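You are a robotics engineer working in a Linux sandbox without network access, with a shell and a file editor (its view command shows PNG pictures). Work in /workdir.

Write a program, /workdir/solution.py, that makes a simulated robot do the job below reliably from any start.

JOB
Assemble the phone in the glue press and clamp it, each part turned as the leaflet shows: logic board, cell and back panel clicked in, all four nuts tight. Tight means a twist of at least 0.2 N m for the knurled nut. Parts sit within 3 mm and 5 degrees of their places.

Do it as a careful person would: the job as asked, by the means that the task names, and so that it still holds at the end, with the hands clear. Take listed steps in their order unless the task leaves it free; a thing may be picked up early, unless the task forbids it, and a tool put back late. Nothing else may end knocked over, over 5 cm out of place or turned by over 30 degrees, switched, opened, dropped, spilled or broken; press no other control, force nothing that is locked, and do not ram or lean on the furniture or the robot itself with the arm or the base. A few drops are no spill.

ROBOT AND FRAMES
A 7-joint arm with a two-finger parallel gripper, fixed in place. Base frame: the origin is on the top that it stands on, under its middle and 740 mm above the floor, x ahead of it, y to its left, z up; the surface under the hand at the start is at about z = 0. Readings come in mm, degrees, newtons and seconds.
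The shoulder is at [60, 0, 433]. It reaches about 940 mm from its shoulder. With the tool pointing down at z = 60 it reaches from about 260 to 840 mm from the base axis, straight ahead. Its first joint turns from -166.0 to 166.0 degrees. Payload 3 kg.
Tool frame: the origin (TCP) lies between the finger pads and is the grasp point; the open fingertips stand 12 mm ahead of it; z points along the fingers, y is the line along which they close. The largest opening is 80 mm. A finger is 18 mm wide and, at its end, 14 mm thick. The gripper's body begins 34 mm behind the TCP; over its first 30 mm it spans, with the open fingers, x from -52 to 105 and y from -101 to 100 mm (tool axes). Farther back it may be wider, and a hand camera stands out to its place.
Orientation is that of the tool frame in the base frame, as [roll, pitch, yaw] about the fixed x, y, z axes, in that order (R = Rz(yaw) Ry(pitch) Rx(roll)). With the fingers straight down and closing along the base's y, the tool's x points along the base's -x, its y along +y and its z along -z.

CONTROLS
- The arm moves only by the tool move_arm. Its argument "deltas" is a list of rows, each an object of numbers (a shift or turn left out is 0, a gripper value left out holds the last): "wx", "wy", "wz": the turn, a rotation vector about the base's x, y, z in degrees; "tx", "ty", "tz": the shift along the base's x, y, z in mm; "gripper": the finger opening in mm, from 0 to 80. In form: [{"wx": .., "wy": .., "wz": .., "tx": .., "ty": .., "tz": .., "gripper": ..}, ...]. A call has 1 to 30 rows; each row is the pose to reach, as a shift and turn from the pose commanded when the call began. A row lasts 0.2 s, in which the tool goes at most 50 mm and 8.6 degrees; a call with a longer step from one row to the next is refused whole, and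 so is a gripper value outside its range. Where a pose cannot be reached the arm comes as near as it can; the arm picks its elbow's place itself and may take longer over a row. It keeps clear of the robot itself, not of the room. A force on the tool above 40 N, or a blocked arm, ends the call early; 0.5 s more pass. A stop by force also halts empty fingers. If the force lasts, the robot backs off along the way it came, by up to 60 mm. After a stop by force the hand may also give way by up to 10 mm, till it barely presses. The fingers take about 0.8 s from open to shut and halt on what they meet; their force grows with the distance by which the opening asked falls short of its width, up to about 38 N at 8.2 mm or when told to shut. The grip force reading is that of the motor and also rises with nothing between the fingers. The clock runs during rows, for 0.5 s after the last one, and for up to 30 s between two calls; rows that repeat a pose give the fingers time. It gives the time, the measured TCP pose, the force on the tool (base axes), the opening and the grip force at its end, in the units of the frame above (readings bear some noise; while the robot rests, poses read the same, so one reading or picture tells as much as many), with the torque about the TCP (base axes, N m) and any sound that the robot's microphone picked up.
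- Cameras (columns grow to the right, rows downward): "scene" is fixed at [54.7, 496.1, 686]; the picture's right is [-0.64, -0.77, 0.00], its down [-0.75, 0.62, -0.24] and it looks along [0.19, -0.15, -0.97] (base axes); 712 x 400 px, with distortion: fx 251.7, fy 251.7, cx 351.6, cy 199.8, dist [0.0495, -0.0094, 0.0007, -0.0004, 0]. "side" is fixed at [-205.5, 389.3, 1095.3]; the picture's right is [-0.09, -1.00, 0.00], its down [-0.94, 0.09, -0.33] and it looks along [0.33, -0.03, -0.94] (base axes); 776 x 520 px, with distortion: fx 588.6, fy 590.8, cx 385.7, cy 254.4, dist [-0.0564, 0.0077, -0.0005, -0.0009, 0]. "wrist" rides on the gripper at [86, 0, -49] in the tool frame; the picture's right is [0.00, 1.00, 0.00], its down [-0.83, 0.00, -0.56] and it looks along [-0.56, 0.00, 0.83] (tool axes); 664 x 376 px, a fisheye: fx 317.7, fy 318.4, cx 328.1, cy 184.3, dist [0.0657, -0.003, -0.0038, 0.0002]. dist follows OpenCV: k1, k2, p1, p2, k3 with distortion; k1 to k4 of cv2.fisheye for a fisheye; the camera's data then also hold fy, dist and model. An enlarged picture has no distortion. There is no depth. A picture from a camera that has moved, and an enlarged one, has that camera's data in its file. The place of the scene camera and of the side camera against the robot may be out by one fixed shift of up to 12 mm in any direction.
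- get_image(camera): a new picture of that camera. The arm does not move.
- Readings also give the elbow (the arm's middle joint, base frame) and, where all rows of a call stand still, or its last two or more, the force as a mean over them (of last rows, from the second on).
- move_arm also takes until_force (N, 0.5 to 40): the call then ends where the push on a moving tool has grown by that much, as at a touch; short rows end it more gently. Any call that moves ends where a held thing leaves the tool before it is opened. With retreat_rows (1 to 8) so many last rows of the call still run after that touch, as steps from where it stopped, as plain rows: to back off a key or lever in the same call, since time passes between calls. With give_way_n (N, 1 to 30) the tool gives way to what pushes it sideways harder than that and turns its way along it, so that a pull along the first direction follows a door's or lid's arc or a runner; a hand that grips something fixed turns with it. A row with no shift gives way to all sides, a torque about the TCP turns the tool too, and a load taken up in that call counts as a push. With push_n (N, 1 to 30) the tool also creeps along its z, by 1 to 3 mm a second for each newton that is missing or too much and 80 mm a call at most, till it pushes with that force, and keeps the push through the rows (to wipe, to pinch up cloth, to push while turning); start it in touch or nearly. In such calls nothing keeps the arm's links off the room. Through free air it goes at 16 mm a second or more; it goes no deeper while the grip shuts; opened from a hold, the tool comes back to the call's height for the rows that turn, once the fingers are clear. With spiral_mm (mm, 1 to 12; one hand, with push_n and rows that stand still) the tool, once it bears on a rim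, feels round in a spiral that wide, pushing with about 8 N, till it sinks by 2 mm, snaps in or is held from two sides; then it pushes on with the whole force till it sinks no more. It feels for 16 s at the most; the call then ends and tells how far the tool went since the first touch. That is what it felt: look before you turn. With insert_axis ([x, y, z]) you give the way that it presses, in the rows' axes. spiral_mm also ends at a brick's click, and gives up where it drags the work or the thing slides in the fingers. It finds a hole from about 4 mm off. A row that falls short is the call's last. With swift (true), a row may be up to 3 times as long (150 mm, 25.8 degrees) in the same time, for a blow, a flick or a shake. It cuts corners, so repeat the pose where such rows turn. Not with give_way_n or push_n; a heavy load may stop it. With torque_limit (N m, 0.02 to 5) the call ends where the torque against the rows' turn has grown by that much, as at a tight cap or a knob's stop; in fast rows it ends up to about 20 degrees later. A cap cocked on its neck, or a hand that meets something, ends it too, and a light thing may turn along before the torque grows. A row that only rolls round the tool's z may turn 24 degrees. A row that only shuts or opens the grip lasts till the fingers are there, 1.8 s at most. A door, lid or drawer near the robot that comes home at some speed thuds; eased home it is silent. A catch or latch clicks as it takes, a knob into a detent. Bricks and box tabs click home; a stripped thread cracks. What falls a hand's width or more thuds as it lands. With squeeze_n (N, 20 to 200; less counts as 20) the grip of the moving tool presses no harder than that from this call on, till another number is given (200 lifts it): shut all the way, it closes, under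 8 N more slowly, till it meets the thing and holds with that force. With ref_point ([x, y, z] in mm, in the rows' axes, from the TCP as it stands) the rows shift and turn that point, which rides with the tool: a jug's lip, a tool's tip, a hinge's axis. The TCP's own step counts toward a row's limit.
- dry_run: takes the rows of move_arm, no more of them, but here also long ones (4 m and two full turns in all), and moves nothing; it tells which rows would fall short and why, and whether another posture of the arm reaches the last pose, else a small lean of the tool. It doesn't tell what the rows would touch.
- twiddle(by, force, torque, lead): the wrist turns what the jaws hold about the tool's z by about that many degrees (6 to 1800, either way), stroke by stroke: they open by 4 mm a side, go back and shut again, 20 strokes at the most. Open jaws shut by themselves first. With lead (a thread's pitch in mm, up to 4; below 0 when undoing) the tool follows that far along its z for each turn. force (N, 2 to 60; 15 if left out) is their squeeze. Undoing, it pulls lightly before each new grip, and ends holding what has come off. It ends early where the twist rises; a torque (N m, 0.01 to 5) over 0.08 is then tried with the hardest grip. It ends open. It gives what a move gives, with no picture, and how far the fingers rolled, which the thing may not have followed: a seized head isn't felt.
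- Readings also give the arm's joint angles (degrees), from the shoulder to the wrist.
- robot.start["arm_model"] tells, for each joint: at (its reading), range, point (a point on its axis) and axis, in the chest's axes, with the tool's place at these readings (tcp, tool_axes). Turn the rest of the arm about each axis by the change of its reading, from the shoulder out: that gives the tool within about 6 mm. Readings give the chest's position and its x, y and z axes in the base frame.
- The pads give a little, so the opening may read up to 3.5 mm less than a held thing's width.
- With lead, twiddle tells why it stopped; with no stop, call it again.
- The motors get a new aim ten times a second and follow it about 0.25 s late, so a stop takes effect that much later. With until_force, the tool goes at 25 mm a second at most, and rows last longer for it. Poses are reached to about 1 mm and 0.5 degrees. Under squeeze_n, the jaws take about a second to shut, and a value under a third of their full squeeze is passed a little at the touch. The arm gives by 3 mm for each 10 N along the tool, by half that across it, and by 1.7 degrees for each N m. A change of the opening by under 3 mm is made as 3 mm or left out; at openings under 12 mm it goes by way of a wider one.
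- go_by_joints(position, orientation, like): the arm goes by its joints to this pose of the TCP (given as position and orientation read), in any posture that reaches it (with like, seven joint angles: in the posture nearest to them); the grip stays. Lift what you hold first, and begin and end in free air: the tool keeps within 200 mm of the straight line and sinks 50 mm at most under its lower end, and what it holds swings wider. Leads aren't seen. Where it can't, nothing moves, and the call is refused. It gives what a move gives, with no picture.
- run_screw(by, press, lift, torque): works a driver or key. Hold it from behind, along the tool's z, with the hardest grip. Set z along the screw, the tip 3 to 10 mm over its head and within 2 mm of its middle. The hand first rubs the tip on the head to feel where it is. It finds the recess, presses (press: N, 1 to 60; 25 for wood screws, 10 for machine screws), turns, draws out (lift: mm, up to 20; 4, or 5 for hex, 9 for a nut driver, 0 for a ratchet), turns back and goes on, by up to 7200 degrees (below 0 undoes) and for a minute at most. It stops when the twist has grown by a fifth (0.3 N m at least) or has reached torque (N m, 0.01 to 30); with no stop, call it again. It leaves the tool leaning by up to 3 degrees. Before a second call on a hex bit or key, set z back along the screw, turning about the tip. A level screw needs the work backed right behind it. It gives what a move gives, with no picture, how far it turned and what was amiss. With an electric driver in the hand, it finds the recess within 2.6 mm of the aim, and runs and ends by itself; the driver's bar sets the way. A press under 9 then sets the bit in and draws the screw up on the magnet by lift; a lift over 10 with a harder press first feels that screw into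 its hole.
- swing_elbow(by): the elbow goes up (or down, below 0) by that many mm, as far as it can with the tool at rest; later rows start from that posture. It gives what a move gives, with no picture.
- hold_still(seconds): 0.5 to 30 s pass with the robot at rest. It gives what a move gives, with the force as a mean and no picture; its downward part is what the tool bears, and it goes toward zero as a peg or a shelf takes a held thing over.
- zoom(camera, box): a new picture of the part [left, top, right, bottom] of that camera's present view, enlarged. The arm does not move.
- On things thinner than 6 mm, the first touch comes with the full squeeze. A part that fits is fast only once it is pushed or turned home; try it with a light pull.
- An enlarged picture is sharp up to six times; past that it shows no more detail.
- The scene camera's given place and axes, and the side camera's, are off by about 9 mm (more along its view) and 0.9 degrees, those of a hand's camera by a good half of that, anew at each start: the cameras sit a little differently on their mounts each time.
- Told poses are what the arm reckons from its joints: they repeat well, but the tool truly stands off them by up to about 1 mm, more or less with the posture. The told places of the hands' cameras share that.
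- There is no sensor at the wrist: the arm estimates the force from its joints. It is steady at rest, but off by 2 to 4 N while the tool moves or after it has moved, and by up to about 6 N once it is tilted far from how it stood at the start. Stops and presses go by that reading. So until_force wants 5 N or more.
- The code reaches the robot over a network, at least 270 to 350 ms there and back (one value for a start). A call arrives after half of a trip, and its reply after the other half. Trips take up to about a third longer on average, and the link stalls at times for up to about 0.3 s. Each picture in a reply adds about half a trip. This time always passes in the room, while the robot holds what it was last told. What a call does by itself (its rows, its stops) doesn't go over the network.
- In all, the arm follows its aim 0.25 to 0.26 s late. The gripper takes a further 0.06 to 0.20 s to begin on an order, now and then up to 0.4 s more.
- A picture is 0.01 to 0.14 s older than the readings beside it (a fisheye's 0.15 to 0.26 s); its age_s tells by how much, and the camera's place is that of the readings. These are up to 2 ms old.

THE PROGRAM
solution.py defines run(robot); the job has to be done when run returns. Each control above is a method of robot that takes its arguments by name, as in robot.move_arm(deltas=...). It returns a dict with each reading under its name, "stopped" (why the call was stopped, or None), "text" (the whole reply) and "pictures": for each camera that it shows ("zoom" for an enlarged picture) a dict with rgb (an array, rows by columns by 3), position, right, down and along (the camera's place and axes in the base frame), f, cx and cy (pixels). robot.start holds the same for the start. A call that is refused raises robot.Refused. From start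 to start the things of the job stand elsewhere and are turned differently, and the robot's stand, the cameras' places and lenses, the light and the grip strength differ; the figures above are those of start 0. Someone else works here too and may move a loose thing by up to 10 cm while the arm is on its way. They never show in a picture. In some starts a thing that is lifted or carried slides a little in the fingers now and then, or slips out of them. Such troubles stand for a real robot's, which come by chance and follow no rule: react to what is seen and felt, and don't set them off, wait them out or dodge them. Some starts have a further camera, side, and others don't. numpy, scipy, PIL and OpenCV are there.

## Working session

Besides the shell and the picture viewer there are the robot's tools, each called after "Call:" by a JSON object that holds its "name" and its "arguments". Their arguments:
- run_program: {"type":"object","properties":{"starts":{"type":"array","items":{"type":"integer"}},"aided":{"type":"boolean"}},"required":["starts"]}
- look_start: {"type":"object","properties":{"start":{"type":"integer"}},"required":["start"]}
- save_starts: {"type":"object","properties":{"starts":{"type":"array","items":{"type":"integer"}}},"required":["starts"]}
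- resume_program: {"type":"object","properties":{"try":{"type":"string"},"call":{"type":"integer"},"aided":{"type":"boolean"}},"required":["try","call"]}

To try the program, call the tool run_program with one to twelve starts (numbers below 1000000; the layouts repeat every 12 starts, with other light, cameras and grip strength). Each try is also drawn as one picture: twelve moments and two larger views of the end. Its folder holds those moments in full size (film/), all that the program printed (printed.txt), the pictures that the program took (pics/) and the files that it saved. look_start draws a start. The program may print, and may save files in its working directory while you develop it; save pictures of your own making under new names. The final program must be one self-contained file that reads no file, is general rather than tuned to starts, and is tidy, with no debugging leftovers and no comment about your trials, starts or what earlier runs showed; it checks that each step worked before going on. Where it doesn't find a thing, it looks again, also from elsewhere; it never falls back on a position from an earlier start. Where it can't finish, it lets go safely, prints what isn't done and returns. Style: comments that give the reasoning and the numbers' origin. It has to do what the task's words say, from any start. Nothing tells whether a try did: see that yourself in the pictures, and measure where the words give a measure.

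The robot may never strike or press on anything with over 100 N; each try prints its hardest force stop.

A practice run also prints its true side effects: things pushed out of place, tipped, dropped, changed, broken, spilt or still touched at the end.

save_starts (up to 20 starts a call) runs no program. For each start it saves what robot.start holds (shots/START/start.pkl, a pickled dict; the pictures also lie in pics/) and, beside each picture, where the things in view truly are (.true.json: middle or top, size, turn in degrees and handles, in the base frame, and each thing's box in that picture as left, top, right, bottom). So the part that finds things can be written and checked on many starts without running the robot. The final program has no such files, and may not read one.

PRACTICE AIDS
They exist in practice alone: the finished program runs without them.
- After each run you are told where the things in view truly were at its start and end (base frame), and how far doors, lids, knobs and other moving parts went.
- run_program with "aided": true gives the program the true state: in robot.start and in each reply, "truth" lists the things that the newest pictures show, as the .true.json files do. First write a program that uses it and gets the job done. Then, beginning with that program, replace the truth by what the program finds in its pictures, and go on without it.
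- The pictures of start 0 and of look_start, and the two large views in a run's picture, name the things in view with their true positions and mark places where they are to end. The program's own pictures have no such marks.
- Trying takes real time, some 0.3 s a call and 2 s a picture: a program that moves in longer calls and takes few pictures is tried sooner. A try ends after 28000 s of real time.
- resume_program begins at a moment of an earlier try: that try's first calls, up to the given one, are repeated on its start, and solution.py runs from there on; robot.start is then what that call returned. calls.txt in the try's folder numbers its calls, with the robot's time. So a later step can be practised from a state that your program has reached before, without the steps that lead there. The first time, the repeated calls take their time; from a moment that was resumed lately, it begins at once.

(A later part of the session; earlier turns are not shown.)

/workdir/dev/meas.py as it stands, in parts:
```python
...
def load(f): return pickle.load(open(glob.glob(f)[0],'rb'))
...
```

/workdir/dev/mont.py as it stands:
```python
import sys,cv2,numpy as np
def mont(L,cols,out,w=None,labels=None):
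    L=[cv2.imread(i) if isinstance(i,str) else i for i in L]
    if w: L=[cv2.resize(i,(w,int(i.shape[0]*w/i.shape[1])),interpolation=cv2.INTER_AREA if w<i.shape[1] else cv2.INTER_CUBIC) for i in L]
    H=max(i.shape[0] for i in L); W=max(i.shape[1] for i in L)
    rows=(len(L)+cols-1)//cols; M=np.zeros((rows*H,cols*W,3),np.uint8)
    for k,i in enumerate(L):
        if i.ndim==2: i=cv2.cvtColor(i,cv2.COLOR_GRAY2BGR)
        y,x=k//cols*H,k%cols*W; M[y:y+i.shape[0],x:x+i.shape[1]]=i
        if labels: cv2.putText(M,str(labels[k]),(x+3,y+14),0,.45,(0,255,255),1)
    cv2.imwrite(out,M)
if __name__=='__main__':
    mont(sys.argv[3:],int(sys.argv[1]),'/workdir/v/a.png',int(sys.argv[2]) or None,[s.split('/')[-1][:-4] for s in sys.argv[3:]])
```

```bash
cd /workdir; cut -c1-190 runs/008*/printed.txt | head -32; cd runs/008*; python3 ../../dev/mont.py 2 0 a.png b.png
```

```text
[-97.8 -54.  103.6 161.6  56.9  64.4 -57.1] (array([ 0.5 , -0.3 , -0.14]), array([-0.17,  0.3 ,  0.  ]))
[-88.7 -48.2 101.  171.1  93.5  47.1 -62.1] (array([0.2, 0.2, 0.2]), array([ 0.12, -0.34, -0.1 ]))
(191, -53, 65) 180 row 3, 4 (row 3: joint 4 at its end (1 is at the shoulder); short by 102.0 mm and 0.0 degrees; no clear posture reaches ) 0.3s
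(191, -53, 65) 150 row 3, 4 (row 3: joint 4 at its end (1 is at the shoulder); short by 102.0 mm and 0.0 degrees; no clear posture reaches ) 0.6s
(191, -53, 65) 120 row 3, 4 (row 3: joint 4 at its end (1 is at the shoulder); short by 102.0 mm and 0.0 degrees; no clear posture reaches ) 0.4s
(191, -53, 65) 90 row 3, 4 (row 3: joint 4 at its end (1 is at the shoulder); short by 101.0 mm and 0.0 degrees; no clear posture reaches ) 0.3s
(191, -53, 65) 45 row 3, 4 (row 3: joint 4 at its end (1 is at the shoulder); short by 102.0 mm and 0.0 degrees; no clear posture reaches ) 0.5s
(191, -53, 65) 0 row 3, 4 (row 3: joint 4 at its end (1 is at the shoulder); short by 102.0 mm and 0.0 degrees; no clear posture reaches ; it does with the tool turned by [15.0 0.4s
(191, -53, 65) 210 row 3, 4 (row 3: joint 4 at its end (1 is at the shoulder); short by 102.0 mm and 0.0 degrees; no clear posture reaches ; it does with the tool turned by [-15. 0.2s
(191, -53, 65) 240 row 3, 4 (row 3: joint 4 at its end (1 is at the shoulder); short by 102.0 mm and 0.0 degrees; no clear posture reaches ) 0.3s
(191, -53, 65) 270 row 3, 4 (row 3: joint 4 at its end (1 is at the shoulder); short by 102.0 mm and 0.0 degrees; no clear posture reaches ) 0.3s
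(191, -53, 65) 315 row 3, 4 (row 3: joint 4 at its end (1 is at the shoulder); short by 102.0 mm and 0.0 degrees; no clear posture reaches ) 0.4s
(191, -129, 65) 180 row 3 (row 3: joint 4 at its end (1 is at the shoulder); short by 70.0 mm and 0.0 degrees; another posture of the arm reaches the last pose) 0.2s
(191, -129, 65) 150 row 3, 4 (row 3: joint 4 at its end (1 is at the shoulder); short by 69.0 mm and 0.0 degrees; no clear posture reaches ; it does with the tool turned by [7.0,  0.3s
(191, -129, 65) 120 row 3, 4 (row 3: joint 4 at its end (1 is at the shoulder); short by 69.0 mm and 0.0 degrees; no clear posture reaches ; it does with the tool turned by [4.0,  0.3s
(191, -129, 65) 90 row 3, 4 (row 3: joint 4 at its end (1 is at the shoulder); short by 69.0 mm and 0.0 degrees; no clear posture reaches ) 0.3s
(191, -129, 65) 45 row 3, 4 (row 3: joint 4 at its end (1 is at the shoulder); short by 69.0 mm and 0.0 degrees; no clear posture reaches ) 0.5s
(191, -129, 65) 0 row 3 (row 3: joint 4 at its end (1 is at the shoulder); short by 69.0 mm and 0.0 degrees; another posture of the arm reaches the last pose) 0.6s
(191, -129, 65) 210 row 3, 4 (row 3: joint 4 at its end (1 is at the shoulder); short by 70.0 mm and 0.0 degrees; no clear posture reaches ; it does with the tool turned by [4.0,  0.8s
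(191, -129, 65) 240 row 3, 4 (row 3: joint 4 at its end (1 is at the shoulder); short by 70.0 mm and 0.0 degrees; no clear posture reaches ) 0.5s
(191, -129, 65) 270 row 3, 4 (row 3: joint 4 at its end (1 is at the shoulder); short by 70.0 mm and 0.0 degrees; no clear posture reaches ) 0.4s
(191, -129, 65) 315 row 3, 4 (row 3: joint 4, 7 at its end (1 is at the shoulder); short by 93.0 mm and 0.0 degrees; another posture of the arm reaches the last pose) 0.4s
(215, -53, 45) 180 row 3, 4 (row 3: joint 4 at its end (1 is at the shoulder); short by 77.0 mm and 0.0 degrees; no clear posture reaches ; it does with the tool turned by [0.0,  0.3s
(215, -53, 45) 150 row 3, 4 (row 3: joint 4 at its end (1 is at the shoulder); short by 77.0 mm and 0.0 degrees; no clear posture reaches ; it does with the tool turned by [15.0, 0.3s
(215, -53, 45) 120 row 3, 4 (row 3: joint 4 at its end (1 is at the shoulder); short by 77.0 mm and 0.0 degrees; no clear posture reaches ; it does with the tool turned by [-15.0 0.3s
(215, -53, 45) 90 row 3, 4 (row 3: joint 4 at its end (1 is at the shoulder); short by 77.0 mm and 0.0 degrees; no clear posture reaches ; it does with the tool turned by [0.0,  0.3s
(215, -53, 45) 45 row 3, 4 (row 3: joint 4 at its end (1 is at the shoulder); short by 77.0 mm and 0.0 degrees; no clear posture reaches ; it does with the tool turned by [21.0, 0.4s
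(215, -53, 45) 0 row 3, 4 (row 3: joint 4 at its end (1 is at the shoulder); short by 77.0 mm and 0.0 degrees; another posture of the arm reaches the last pose) 0.4s
(215, -53, 45) 210 row 3, 4 (row 3: joint 4 at its end (1 is at the shoulder); short by 77.0 mm and 0.0 degrees; no clear posture reaches ; it does with the tool turned by [-15.0 0.2s
(215, -53, 45) 240 row 3, 4 (row 3: joint 4 at its end (1 is at the shoulder); short by 77.0 mm and 0.0 degrees; no clear posture reaches ; it does with the tool turned by [-8.0, 0.3s
(215, -53, 45) 270 row 3, 4 (row 3: joint 4 at its end (1 is at the shoulder); short by 78.0 mm and 0.0 degrees; no clear posture reaches ; it does with the tool turned by [0.0,  0.5s
(215, -53, 45) 315 row 3, 4 (row 3: joint 4 at its end (1 is at the shoulder); short by 79.0 mm and 0.0 degrees; no clear posture reaches ; it does with the tool turned by [-11.0 0.5s
```

View /workdir/v/a.png

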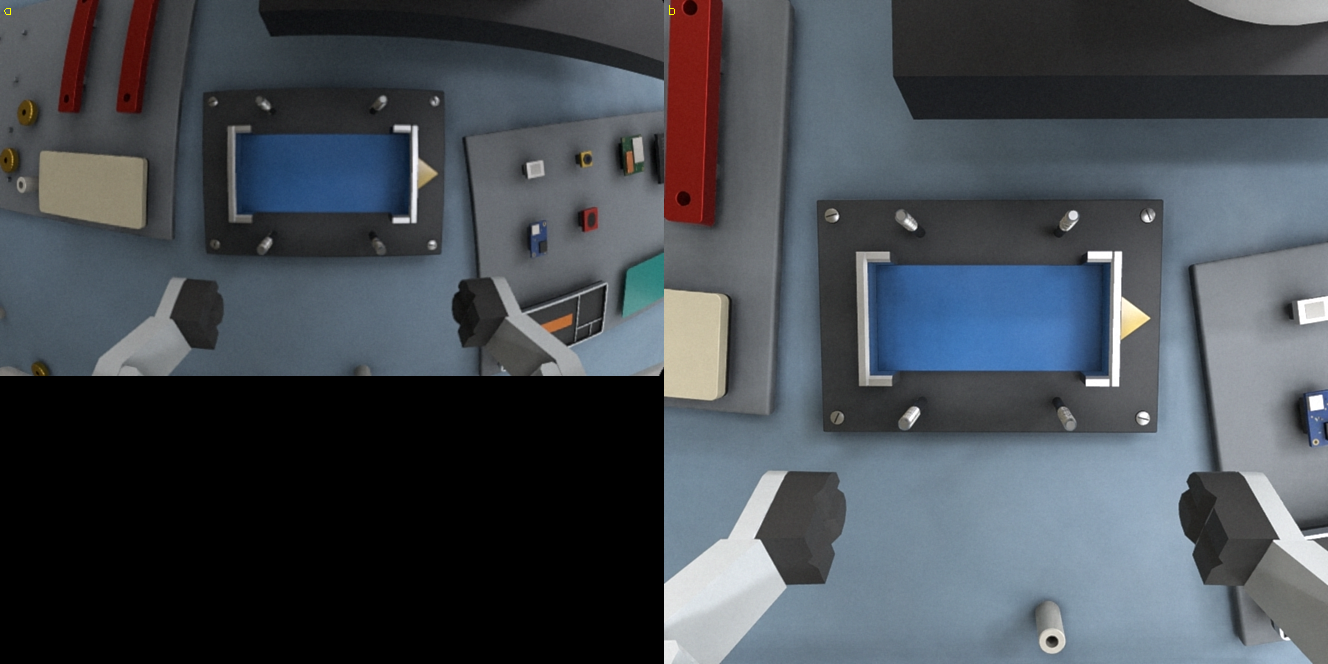

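```bash
cd /workdir; ls -la . src dev runs; cat src/a_geom.py; cat src/b_shape.py
```

```text
.:
total 44
drwxr-xr-x  9 agent agent 4096 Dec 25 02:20 .
drwxr-xr-x 22 root  root  4096 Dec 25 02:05 ..
drwxr-xr-x  2 agent agent 4096 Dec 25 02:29 dev
drwxr-xr-x  2 agent agent 4096 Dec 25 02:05 pics
drwxr-xr-x 10 agent agent 4096 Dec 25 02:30 runs
drwxr-xr-x 14 agent agent 4096 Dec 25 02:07 shots
-rw-r--r--  1 agent agent 3324 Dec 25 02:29 solution.py
drwxr-xr-x  2 agent agent 4096 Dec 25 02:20 src
drwxr-xr-x  3 agent agent 4096 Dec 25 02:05 start0
drwxr-xr-x  2 agent agent 4096 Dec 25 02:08 v

dev:
total 72
drwxr-xr-x 2 agent agent 4096 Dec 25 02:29 .
drwxr-xr-x 9 agent agent 4096 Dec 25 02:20 ..
-rw-r--r-- 1 agent agent 2897 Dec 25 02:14 m1.py
-rw-r--r-- 1 agent agent 1802 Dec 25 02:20 m2.py
-rw-r--r-- 1 agent agent 1089 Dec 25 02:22 m3.py
-rw-r--r-- 1 agent agent 2755 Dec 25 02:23 m4.py
-rw-r--r-- 1 agent agent  666 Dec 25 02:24 m5.py
-rw-r--r-- 1 agent agent 1089 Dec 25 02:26 m6.py
-rw-r--r-- 1 agent agent 1626 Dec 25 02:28 m7.py
-rw-r--r-- 1 agent agent 2358 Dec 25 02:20 meas.py
-rw-r--r-- 1 agent agent  814 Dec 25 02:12 mont.py
-rw-r--r-- 1 agent agent  961 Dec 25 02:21 press.pkl
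-rw-r--r-- 1 agent agent 1033 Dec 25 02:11 x1.py
-rw-r--r-- 1 agent agent 2647 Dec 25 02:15 x2.py
-rw-r--r-- 1 agent agent 2523 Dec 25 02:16 x3.py
-rw-r--r-- 1 agent agent 1049 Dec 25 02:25 x4.py
-rw-r--r-- 1 agent agent  954 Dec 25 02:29 x5.py
-rw-r--r-- 1 agent agent 2370 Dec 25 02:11 xlib.py

runs:
total 40
drwxr-xr-x 10 agent agent 4096 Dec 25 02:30 .
drwxr-xr-x  9 agent agent 4096 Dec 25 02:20 ..
drwxr-xr-x  4 agent agent 4096 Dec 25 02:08 002_start1
drwxr-xr-x  3 agent agent 4096 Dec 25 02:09 003_start9
drwxr-xr-x  4 agent agent 4096 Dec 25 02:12 004_start1
drwxr-xr-x  4 agent agent 4096 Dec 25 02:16 005_start13
drwxr-xr-x  4 agent agent 4096 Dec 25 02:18 006_start13
drwxr-xr-x  4 agent agent 4096 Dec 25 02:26 007_start13
drwxr-xr-x  4 agent agent 4096 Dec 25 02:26 007_start25
drwxr-xr-x  4 agent agent 4096 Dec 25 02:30 008_start8

src:
total 24
drwxr-xr-x 2 agent agent 4096 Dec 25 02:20 .
drwxr-xr-x 9 agent agent 4096 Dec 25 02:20 ..
-rw-r--r-- 1 agent agent 1664 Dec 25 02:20 a_geom.py
-rw-r--r-- 1 agent agent 8664 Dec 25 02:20 b_shape.py
import cv2
import numpy as np
from scipy.optimize import least_squares
from scipy.spatial.transform import Rotation

# ----------------------------------------------------------------------------
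# Poses are 4 x 4 matrices; lengths are in mm and angles in degrees.
# ----------------------------------------------------------------------------

UP = np.array([0.0, 0.0, 1.0])


def pose(x=0.0, y=0.0, z=0.0, yaw=0.0):
    c, s = np.cos(np.radians(yaw)), np.sin(np.radians(yaw))
    return np.array([[c, -s, 0, x], [s, c, 0, y], [0, 0, 1, z], [0, 0, 0, 1.0]])


def twist(shift=(0, 0, 0), turn=(0, 0, 0)):
    """The pose made of a shift and a rotation vector."""
    m = np.eye(4)
    m[:3, :3] = cv2.Rodrigues(np.radians(np.asarray(turn, float)))[0]
    m[:3, 3] = shift
    return m


def inv(m):
    out = np.eye(4)
    out[:3, :3] = m[:3, :3].T
    out[:3, 3] = -m[:3, :3].T @ m[:3, 3]
    return out


def apply(m, points):
    return np.asarray(points, float) @ m[:3, :3].T + m[:3, 3]


def turn_between(a, b):
    """The rotation vector, in base axes, that turns pose a into pose b."""
    return Rotation.from_matrix(b[:3, :3] @ a[:3, :3].T).as_rotvec(degrees=True)


def shifted(m, shift):
    out = m.copy()
    out[:3, 3] += shift
    return out


def yaw_of(m):
    return float(np.degrees(np.arctan2(m[1, 0] - m[0, 1], m[0, 0] + m[1, 1])))


def tilt_of(m):
    return float(np.degrees(np.arccos(np.clip(m[2, 2], -1, 1))))


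def wrap(angle, period=360.0):
    return (angle + period / 2) % period - period / 2


def unit(v):
    return v / np.maximum(np.linalg.norm(v, axis=-1, keepdims=True), 1e-9)


def norm(v):
    return float(np.linalg.norm(v))
# ----------------------------------------------------------------------------
# Shapes: what a thing's edges are, and which of them an eye can see.
# ----------------------------------------------------------------------------


def rect(sx, sy, x=0.0, y=0.0, r=0.0):
    """A rectangle's outline, counter-clockwise, with corners rounded by r."""
    arc = np.radians([0, 30, 60, 90] if r else [0])
    return np.array([(x + i * (sx / 2 - r) + r * np.cos(a + k * np.pi / 2),
                      y + j * (sy / 2 - r) + r * np.sin(a + k * np.pi / 2))
                     for k, (i, j) in enumerate([(1, 1), (-1, 1), (-1, -1), (1, -1)]) for a in arc])


def circle(d, x=0.0, y=0.0, n=24):
    a = np.arange(n) * 2 * np.pi / n
    r = d / 2 * (1 + (np.pi / n) ** 2 / 3)      # the polygon then has the circle's mean radius
    return np.c_[x + r * np.cos(a), y + r * np.sin(a)]


def at_height(outline, z):
    return np.c_[outline, np.full(len(outline), float(z))]


class Shape:
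    """Upright convex prisms, and lines drawn on their faces."""

    def __init__(self):
        self.edges = []     # start, end, the two faces' normals, 1 if seen only as an outline
        self.solids = []    # planes (normal, offset) that bound each prism

    def line(self, outline, z, closed=True, facing=1.0):
        p = at_height(np.asarray(outline, float), z)
        for a, b in zip(p, np.roll(p, -1, 0) if closed else p[1:]):
            self.edges.append(np.r_[a, b, UP * facing, UP * facing, 0])
        return self

    def prism(self, outline, z0, z1, show="top side foot"):
        low, high = at_height(outline, z0), at_height(outline, z1)
        along = np.roll(low, -1, 0) - low
        out = unit(np.cross(along, UP))
        for k in range(len(low)):
            j = (k + 1) % len(low)
            if "top" in show:
                self.edges.append(np.r_[high[k], high[j], UP, out[k], 0])
            if "foot" in show:
                self.edges.append(np.r_[low[k], low[j], -UP, out[k], 0])
            if "side" in show:
                self.edges.append(np.r_[low[k], high[k], out[k - 1], out[k], len(low) > 4])
        self.solids.append(np.vstack([np.c_[out, (out * low).sum(1)], [0, 0, 1, z1], [0, 0, -1, -z0]]))
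        return self

    def add(self, other, place=np.eye(4), edges=True):
        """Take in another shape, either whole or only as something that hides."""
        for s in other.solids:
            n = s[:, :3] @ place[:3, :3].T
            self.solids.append(np.c_[n, s[:, 3] + n @ place[:3, 3]])
        if edges:
            e, turn = np.array(other.edges), place[:3, :3].T
            self.edges += list(np.c_[apply(place, e[:, :3]), apply(place, e[:, 3:6]),
                                     e[:, 6:9] @ turn, e[:, 9:12] @ turn, e[:, 12]])
        return self

    def hides(self, points, eye):
        hidden = np.zeros(len(points), bool)
        for s in self.solids:
            # Clip each line of sight by the solid, shrunk so that an edge does not hide itself.
            depth = points @ s[:, :3].T - s[:, 3] + 0.05
            rate = (eye - points) @ s[:, :3].T
            t = -depth / np.where(np.abs(rate) < 1e-9, 1e-9, rate)
            hidden |= np.where(rate < 0, t, 0).max(1).clip(0) < np.where(rate >= 0, t, 1).min(1).clip(None, 1)
        return hidden

    def pick(self, eye, step):
        """Spots on the edges that the eye sees, as edge numbers and fractions of their lengths."""
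        e = np.array(self.edges)
        to_eye = eye - (e[:, :3] + e[:, 3:6]) / 2
        first, second = (to_eye * e[:, 6:9]).sum(1) > 0, (to_eye * e[:, 9:12]).sum(1) > 0
        length = np.linalg.norm(e[:, 3:6] - e[:, :3], axis=1) * np.where(e[:, 12], first ^ second, first | second)
        ends = np.cumsum(length)
        spots = np.arange(step / 2, ends[-1], step)
        k = np.searchsorted(ends, spots)
        part = 1 - (ends[k] - spots) / length[k]
        keep = ~self.hides(self.spots(k, part)[0], eye)
        return k[keep], part[keep]

    def spots(self, k, part):
        e = np.array(self.edges)[k]
        along = e[:, 3:6] - e[:, :3]
        return e[:, :3] + along * part[:, None], unit(along)

    def seen(self, eye, step):
        """Points and directions of the visible edges."""
        return self.spots(*self.pick(eye, step))


# ----------------------------------------------------------------------------
# Pictures, and fitting shapes to their edges.
# ----------------------------------------------------------------------------


def sample(image, uv):
    """The picture's values at any array of pixel places."""
    flat = uv.reshape(-1, 2).astype(np.float32)
    rows = -(-len(flat) // 1024) or 1           # cv2.remap takes under 32768 places a side
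    grid = np.zeros((rows * 1024, 2), np.float32)
    grid[:len(flat)] = flat
    got = cv2.remap(image, grid.reshape(rows, 1024, 2), None, cv2.INTER_LINEAR, borderMode=cv2.BORDER_REPLICATE)
    return got.reshape(rows * 1024, -1)[:len(flat)].reshape(uv.shape[:-1] + image.shape[2:])


class View:
    """A picture with its camera. `fix` corrects the camera's told place, in its own axes."""

    def __init__(self, picture, fix=np.eye(4)):
        self.rgb = np.asarray(picture["rgb"])
        self.told = np.eye(4)
        axes = np.c_[picture["right"], picture["down"], picture["along"]]
        self.told[:3, :3] = Rotation.from_matrix(axes).as_matrix()
        self.told[:3, 3] = picture["position"]
        self.camera = self.told @ fix
        self.f = np.array([picture["f"], picture.get("fy", picture["f"])])
        self.centre = np.array([picture["cx"], picture["cy"]])
        self.model, self.dist = picture.get("model"), picture.get("dist")
        self.size = np.array(self.rgb.shape[1::-1])
        self._tones = {}

    @property
    def eye(self):
        return self.camera[:3, 3]

    def project(self, points, camera=None):
        c = apply(inv(self.camera if camera is None else camera), points)
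        xy = c[..., :2] / np.maximum(c[..., 2:], 1e-3)
        r = np.linalg.norm(xy, axis=-1, keepdims=True) + 1e-9
        if self.model == "fisheye":
            t, k = np.arctan(r), self.dist
            xy = xy / r * t * (1 + k[0] * t ** 2 + k[1] * t ** 4 + k[2] * t ** 6 + k[3] * t ** 8)
        elif self.model:
            k1, k2, p1, p2, k3 = self.dist
            r2, x, y = np.minimum(r, 2.2) ** 2, xy[..., :1], xy[..., 1:]    # the series folds back far out
            xy = xy * (1 + k1 * r2 + k2 * r2 ** 2 + k3 * r2 ** 3) + (r < 2.2) * np.concatenate(
                [2 * p1 * x * y + p2 * (r2 + 2 * x * x), p1 * (r2 + 2 * y * y) + 2 * p2 * x * y], -1)
        return xy * self.f + self.centre

    def inside(self, uv, margin=2):
        return ((uv >= margin) & (uv <= self.size - 1 - margin)).all(-1)

    def scale(self, point):
        """Pixels to a millimetre at that point."""
        return self.f[0] / norm(point - self.eye)

    def tones(self, blur):
        """Log colours: in them an edge is as strong in shade as in light."""
        if blur not in self._tones:
            smooth = cv2.GaussianBlur(self.rgb.astype(np.float32), (0, 0), blur)
            self._tones[blur] = np.log(smooth + 40)
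        return self._tones[blur]

    def normals(self, points, directions):
        uv = self.project(points)
        along = unit(self.project(points + 0.2 * directions) - uv)
        return uv, np.stack([-along[..., 1], along[..., 0]], -1)

    def find_edges(self, points, directions, reach):
        """For each edge point, the likeliest edge within `reach` pixels across it: place, normal, weight."""
        uv, n = self.normals(points, directions)
        blur = 0.8 if reach < 5 else 1.4
        steps = np.arange(-np.ceil(reach) - 1, np.ceil(reach) + 1.1, 0.5)
        side = np.stack([n[:, 1], -n[:, 0]], -1)
        lanes = sum(sample(self.tones(blur), (uv + k * side)[:, None] + steps[:, None] * n[:, None])
                    for k in (-1.5, 0, 1.5)) / 3
        slope = np.linalg.norm(lanes[:, 2:] - lanes[:, :-2], axis=2) * blur
        left, mid, right = slope[:, :-2], slope[:, 1:-1], slope[:, 2:]
        # Of the clear peaks, prefer the near one: a thin part shows two edges side by side.
        worth = mid / (mid + 0.03) * ((mid >= left) & (mid > right)) / (1 + (steps[2:-2] / reach) ** 2 * 1.5)
        rows, k = np.arange(len(uv)), worth.argmax(1)
        a, b, c = left[rows, k], mid[rows, k], right[rows, k]
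        offset = steps[2:-2][k] + 0.25 * (a - c) / np.minimum(a - 2 * b + c, -1e-9)
        weight = (b / (b + 0.03)) ** 2 * (worth[rows, k] > 0) * self.inside(uv, reach + 2)
        return uv + n * np.where(weight > 0, offset, 0)[:, None], n, weight
```

```bash
cd /workdir; cat dev/xlib.py; cat dev/meas.py; cat dev/m2.py; cat dev/m4.py; cat dev/mont.py
```

```text
import numpy as np, cv2, pickle, time
from scipy.spatial.transform import Rotation as Rot
np.set_printoptions(precision=2,suppress=True,linewidth=150)
def Rz(a): return Rot.from_euler('z',a,degrees=True).as_matrix()
def Ry(a): return Rot.from_euler('y',a,degrees=True).as_matrix()
def Rx(a): return Rot.from_euler('x',a,degrees=True).as_matrix()
def down(yaw,pitch=0):
    # tool x (camera side) points along yaw
    return Rz(yaw)@np.diag([1.,-1,-1])@Ry(pitch)
class A:
    def __init__(s,robot):
        s.r=robot; s.take(robot.start); s.cp=s.p.copy(); s.cR=s.R.copy(); s.n=0; s.log=[]
    def take(s,r):
        s.last=r
        if 'position' in r:
            s.p=np.array(r['position'],float); s.R=Rot.from_euler('xyz',r['orientation'],degrees=True).as_matrix(); s.q=np.array(r['joint angles'])
    def go(s,p,R=None,g=None,step=45,hold=0,**kw):
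        p=np.array(p,float); R=s.cR if R is None else R
        while True:
            d=p-s.cp; w=Rot.from_matrix(R@s.cR.T).as_rotvec(degrees=True)
            n=max(1,int(np.ceil(max(np.linalg.norm(d)/step,np.linalg.norm(w)/8))))
            m=min(n,28)
            rows=[dict(zip(('tx','ty','tz','wx','wy','wz'),map(float,np.r_[d,w]*k/n))) for k in range(1,m+1)]
            if g is not None:
                for r in rows: r['gripper']=g
            rows+=[rows[-1]]*hold
            r=s.r.move_arm(deltas=rows,**kw); s.take(r)
            s.cp=s.cp+d*m/n; s.cR=Rot.from_rotvec(w*m/n,degrees=True).as_matrix()@s.cR
            if r['stopped']:
                print('STOP',r['stopped']); s.cp=s.p.copy(); s.cR=s.R.copy(); return r
            if m==n: return r
    def err(s): return s.p-s.cp, Rot.from_matrix(s.R@s.cR.T).as_rotvec(degrees=True)
    def shot(s,name,box=None,cam='wrist'):
        r=s.r.get_image(camera=cam) if box is None else s.r.zoom(camera=cam,box=[int(b) for b in box])
        p=dict(r['pictures'][cam if box is None else 'zoom']); p['tp']=s.p.copy(); p['tR']=s.R.copy(); p['truth']=r.get('truth'); p['q']=s.q
        cv2.imwrite(name+'.png',p['rgb'][:,:,::-1]); pickle.dump(p,open(name+'.pkl','wb')); return p
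    def view(s,target,yaw,dist,pitch=0):
        R=down(yaw,pitch); c=np.array([86,0,-49.])+dist*np.array([-.5622,0,.827])
        return s.go(np.array(target)-R@c,R)
    def zshot(s,name,z=2,c=(328,184)):
        return s.shot(name,[c[0]-332/z,c[1]-188/z,c[0]+332/z,c[1]+188/z])
import sys,pickle,glob
sys.path.insert(0,'/workdir/dev')
exec(open('/workdir/src/a_geom.py').read()); exec(open('/workdir/src/b_shape.py').read())
from mont import mont
np.set_printoptions(precision=2,suppress=True,linewidth=150)
def load(f): return pickle.load(open(glob.glob(f)[0],'rb'))
def draw(v,P,col=(0,255,0),im=None):
    im=v.rgb[:,:,::-1].copy() if im is None else im
    for u in v.project(P):
        if v.inside(u): im[int(round(u[1])),int(round(u[0]))]=col
    return im
def measure(views,make,par,free,place,fix,fitfix=False,reaches=(10,6,4,3,2.5,2.5),step=1.0,pfree=(0,1,3),perview=0):
    par=dict(par); place=np.array(place,float); fix=np.array(fix,float); pfree=list(pfree); pv=np.zeros((len(views),3))
    def unpack(x):
        p=dict(par); p.update(zip(free,x[:len(free)])); pl=place.copy(); n=len(free); pl[pfree]=x[n:n+len(pfree)]; n+=len(pfree)
        fx=x[n:n+6] if fitfix else fix; n+=6*fitfix
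        return p,pl,fx,(x[n:].reshape(-1,3) if perview else pv)
    for reach in reaches:
        sh=make(**par); T=pose(*place); obs=[]
        for v,d in zip(views,pv):
            v.camera=shifted(v.told,d)@twist(fix[:3],fix[3:]); k,fr=sh.pick(apply(inv(T),v.eye),step); P,D=sh.spots(k,fr)
            uv,n,w=v.find_edges(apply(T,P),D@T[:3,:3].T,reach); m=w>0.05; obs.append((k[m],fr[m],uv[m],n[m],np.sqrt(w[m])))
        def res(x):
            p,pl,fx,pv=unpack(x); s=make(**p); T=pose(*pl); r=[]
            for v,d,(k,fr,uv,n,w) in zip(views,pv,obs):
                r.append(((v.project(apply(T,s.spots(k,fr)[0]),shifted(v.told,d)@twist(fx[:3],fx[3:]))-uv)*n).sum(1)*w)
            if perview: r+= [pv.ravel()/perview*.3]*10
            return np.concatenate(r)
        x0=np.r_[[par[k] for k in free],place[pfree],fix if fitfix else [],pv.ravel() if perview else []]
        s=least_squares(res,x0,loss='cauchy',f_scale=reach/5,max_nfev=8,diff_step=None,x_scale='jac'); par,place,fix,pv=unpack(s.x)
    print('med res',np.median(np.abs(s.fun)).round(3),'place',place,'fix',fix); print({k:round(float(par[k]),2) for k in free})
    if perview: print(pv.tolist() if 0 else ' '.join(str(d) for d in pv))
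    sh=make(**par); T=pose(*place); ims=[]
    for v,d in zip(views,pv):
        v.camera=shifted(v.told,d)@twist(fix[:3],fix[3:]); ims.append(draw(v,apply(T,sh.seen(apply(inv(T),v.eye),.4)[0])))
    return par,place,fix,ims
exec(open('/workdir/dev/meas.py').read())
def press(bx,by,bz,px,py,pz,wx,wy,wz,wi,gx,gi,sx,sy,sz,sd,st,sm,a0,a1,ay,hx,hy,hd,hz,cz,ci,cg,sc):
    s=Shape().prism(rect(2*bx,2*by),0,bz,'top')
    s.prism(rect(2*px,2*py),bz,pz,'top')
    s.line([(-a0,-ay),(-a0,ay),(-a1,0)],bz)
    for i in(1,-1):
        s.prism(rect(wx-wi,2*wy,i*(wx+wi)/2),bz,wz,'top')
        s.prism(rect(wx-ci,2*wy,i*(wx+ci)/2),bz,cz,'').line([(i*ci,-cg),(i*ci,cg)],cz,False)
        for j in(1,-1):
            s.prism(rect(ci-gx,wy-gi,i*(ci+gx)/2,j*(wy+gi)/2),bz,wz,'').line([(i*ci,j*wy),(i*gx,j*wy),(i*gx,j*gi),(i*ci,j*gi)],wz,False)
            s.prism(rect(ci-gx,wy-cg,i*(ci+gx)/2,j*(wy+cg)/2),bz,cz,'').line([(i*ci,j*cg),(i*gx,j*cg)],cz,False)
            s.prism(circle(sd,i*sx,j*sy),sm,sz-sc,'side foot').line(circle(st,i*sx,j*sy),sz)
            s.line(circle(hd,i*hx,j*hy),hz)
    return s
par=dict(bx=94.3,by=64.4,bz=10,px=62,py=29,pz=12,wx=67.3,wy=34.5,wz=29,wi=64,gx=50.3,gi=31,sx=38,sy=47,sz=57,sd=6,st=4,sm=34,a0=72,a1=89,ay=10,hx=85.7,hy=55.8,hd=8,hz=11,cz=26,ci=62.5,cg=29.5,sc=1.5)
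if __name__=='__main__':
    V=[View(load(f'runs/005*/P{i}.pkl')) for i in range(9)]
    G=[View(load(f'runs/005*/G{i}.pkl')) for i in range(3)]
    pl=[443,117,0,-135]; fix=np.zeros(6)
    def simple(**p):
        s=Shape().prism(rect(2*p['bx'],2*p['by']),0,p['bz'],'top').prism(rect(2*p['px'],2*p['py']),p['bz'],p['pz'],'top'); return s
    par,pl,fix,ims=measure(V,press,par,[],pl,fix,True,(25,20,15,10,8),step=3)
    free=[k for k in par if k not in('sc',)]
    par,pl,fix,ims=measure(V,press,par,free,pl,fix,True,(6,4,3),step=2)
    par,pl,fix,ims=measure(V+G,press,par,free,pl,fix,True,(4,3,2.5,2),step=2,perview=0.3)
    pickle.dump((par,pl,fix),open('dev/press.pkl','wb'))
    mont([ims[i] for i in (5,9,10,11)],2,'v/a.png')
exec(open('/workdir/dev/meas.py').read())
_,_,fix=pickle.load(open('dev/press.pkl','rb'))
def camera(sx,sy,h,d,h2,d2): return Shape().prism(rect(sx,sy),0,h).prism(circle(d),h,h2,'top side foot').line(circle(d2),h2)
def buzzer(sx,sy,h,a,b): return Shape().prism(rect(sx,sy),0,h).line(rect(a,b),h+.1)
def speaker(sx,sy,h,a,b): return Shape().prism(rect(sx,sy),0,h).line(rect(a,b,r=a/2-.01),h)
def board(sx,sy,h,ax,ay,aw,al,ah,bx,by,bw,bl,bh,hx,hy,hd):
    s=Shape().prism(rect(sx,sy),0,h).prism(rect(aw,al,ax,ay),h,ah).prism(rect(bw,bl,bx,by),h,bh)
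    for i in(1,-1):
        for j in(1,-1): s.line(circle(hd,i*hx,j*hy,12),h)
    return s
def cell(sx,sy,h,t): return Shape().prism(rect(sx,sy),0,h).line([(t,-sy/2),(t,sy/2)],h,False)
def panel(sx,sy,h,r,cx,cy,d,d2): return Shape().prism(rect(sx,sy,r=r),0,h).line(circle(d,cx,cy),h).line(circle(d2,cx,cy),h)
def plate(sx,sy,h,r,m): return Shape().prism(rect(sx,sy,r=r),0,m,'foot').prism(rect(sx,sy,r=r),m,h)
def bar(sx,sy,h,r,y,d): return Shape().prism(rect(sx,sy,r=r),0,h).line(circle(d,0,y),h).line(circle(d,0,-y),h)
def sleeve(d,h,b,t): return Shape().prism(circle(d),0,h-.5,'side foot').line(circle(b),h).line(circle(t),h)
def nut(d,h,b,t,bd,bh): return Shape().prism(circle(bd),0,bh,'side foot').prism(circle(d),bh,h-1,'side foot').line(circle(b),h).line(circle(t),h)
J=[('rcamera',camera,dict(sx=12.8,sy=12.8,h=3.6,d=10,h2=4.8,d2=5.5),[611,363,14.9,-138]),
('bmotor',buzzer,dict(sx=17.3,sy=12.8,h=4,a=10,b=8),[567,323,14.9,-138]),
('rspeaker',speaker,dict(sx=17.2,sy=19.8,h=4.6,a=10,b=14),[648,322,14.9,-138]),
('pboard',board,dict(sx=17.2,sy=30.3,h=1.6,ax=-3,ay=7,aw=8,al=10,ah=4,bx=3,by=-10,bw=7,bl=8,bh=3.5,hx=6,hy=12.5,hd=3.4),[607,278,14.9,-138]),
('lboard',board,dict(sx=32.8,sy=37.3,h=1.6,ax=-7.5,ay=-3.5,aw=15,al=24,ah=4,bx=9,by=6,bw=9,bl=20,bh=4,hx=14,hy=16,hd=3.4),[667,406,14.9,-138]),
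('pcell',cell,dict(sx=63.4,sy=52.8,h=4.6,t=-25),[729,448,14.9,-138]),
('bpanel',panel,dict(sx=124,sy=58,h=2,r=4,cx=-53,cy=20,d=12,d2=9),[801,331,14.9,-138]),
('Q',plate,dict(sx=123,sy=57,h=10,r=4,m=4),[383,-114,14.9,-135]),
('B',bar,dict(sx=20,sy=118,h=10,r=3,y=47,d=7.5),[324,2,14.9,-135]),
('S',sleeve,dict(d=15,h=23,b=7.4,t=14),[509,-56,-1.1,0]),
('N',nut,dict(d=25.5,h=13,b=6.6,t=23,bd=15,bh=4),[374,216,-1.1,0])]
out=[]
for n,f,par,pl in J:
    V=[View(load(f'runs/006*/{n}{i}.pkl')) for i in range(2)]; print(n)
    import io,contextlib
    with contextlib.redirect_stdout(io.StringIO()):
        par,pl,_,ims=measure(V,f,par,[],pl,fix,False,(20,14,10,8),step=.5,pfree=(0,1,2),perview=.4)
    par,pl,_,ims=measure(V,f,par,list(par),pl,fix,False,(14,10,8,6,5,4,3),step=.5,pfree=(0,1,2) if n in 'SN' else (0,1,2,3),perview=.2)
    out+=[ims[0]]+([ims[1]] if n=='N' else [])
mont(out,4,'v/a.png',420)
import sys,cv2,numpy as np
def mont(L,cols,out,w=None,labels=None):
    L=[cv2.imread(i) if isinstance(i,str) else i for i in L]
    if w: L=[cv2.resize(i,(w,int(i.shape[0]*w/i.shape[1])),interpolation=cv2.INTER_AREA if w<i.shape[1] else cv2.INTER_CUBIC) for i in L]
    H=max(i.shape[0] for i in L); W=max(i.shape[1] for i in L)
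    rows=(len(L)+cols-1)//cols; M=np.zeros((rows*H,cols*W,3),np.uint8)
    for k,i in enumerate(L):
        if i.ndim==2: i=cv2.cvtColor(i,cv2.COLOR_GRAY2BGR)
        y,x=k//cols*H,k%cols*W; M[y:y+i.shape[0],x:x+i.shape[1]]=i
        if labels: cv2.putText(M,str(labels[k]),(x+3,y+14),0,.45,(0,255,255),1)
    cv2.imwrite(out,M)
if __name__=='__main__':
    mont(sys.argv[3:],int(sys.argv[1]),'/workdir/v/a.png',int(sys.argv[2]) or None,[s.split('/')[-1][:-4] for s in sys.argv[3:]])
```

View /workdir/start0/pics/000_side.png

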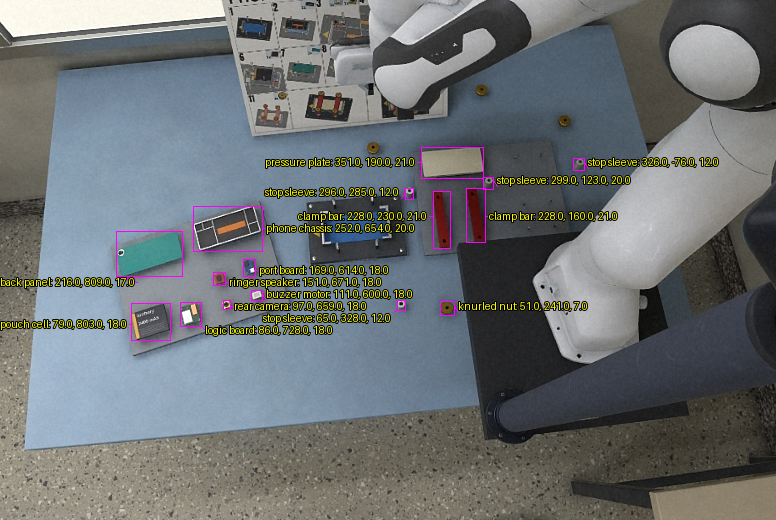

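```bash
cd /workdir; ls shots/0 shots/0/pics; python3 - <<'E'
import json,glob
for s in range(12):
    T={}
    for f in glob.glob(f'shots/{s}/pics/*.true.json'):
        j=json.load(open(f))
        if s==0 and 'side' in f: print(json.dumps(j)[:900])
        L=j if isinstance(j,list) else j.get('things',j)
        for t in (L if isinstance(L,list) else L.values()):
            T[t['name']]=t
    print(s,'; '.join(f"{k[:14]}:{[int(x) for x in (t.get('middle') or t.get('top'))]}/{t.get('turn')}" for k,t in sorted(T.items())))
E
```

```text
shots/0:
pics
start.pkl

shots/0/pics:
000_scene.json
000_scene.png
000_scene.true.json
000_side.json
000_side.png
000_side.true.json
000_wrist.json
000_wrist.png
000_wrist.true.json
{"time_s": 0.0, "things": [{"name": "phone chassis", "centre": [252.0, 654.0, 20.0], "size": [124.0, 58.0, 8.0], "yaw": -77.0, "tilt": 0, "foot_top_z": [16.0, 24.0], "box": [193, 206, 262, 251]}, {"name": "rear camera", "centre": [97.0, 659.0, 18.0], "size": [13.0, 13.0, 5.0], "yaw": -77.0, "tilt": 0, "foot_top_z": [16.0, 21.0], "box": [223, 300, 230, 309]}, {"name": "buzzer motor", "centre": [111.0, 600.0, 18.0], "size": [17.0, 13.0, 4.0], "yaw": -77.0, "tilt": 0, "foot_top_z": [16.0, 20.0], "box": [251, 290, 262, 300]}, {"name": "ringer speaker", "centre": [151.0, 671.0, 18.0], "size": [17.0, 20.0, 5.0], "yaw": -77.0, "tilt": 0, "foot_top_z": [16.0, 21.0], "box": [213, 272, 225, 285]}, {"name": "port board", "centre": [169.0, 614.0, 18.0], "size": [17.0, 30.0, 4.0], "yaw": -77.0, "tilt": 0, "foot_top_z": [16.0, 20.0], "box": [243, 259, 255, 276]}, {"name": "pressure plate", "centre": [Traceback (most recent call last):
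  File "<stdin>", line 10, in <module>
  File "<stdin>", line 10, in <genexpr>
TypeError: 'NoneType' object is not iterable
```

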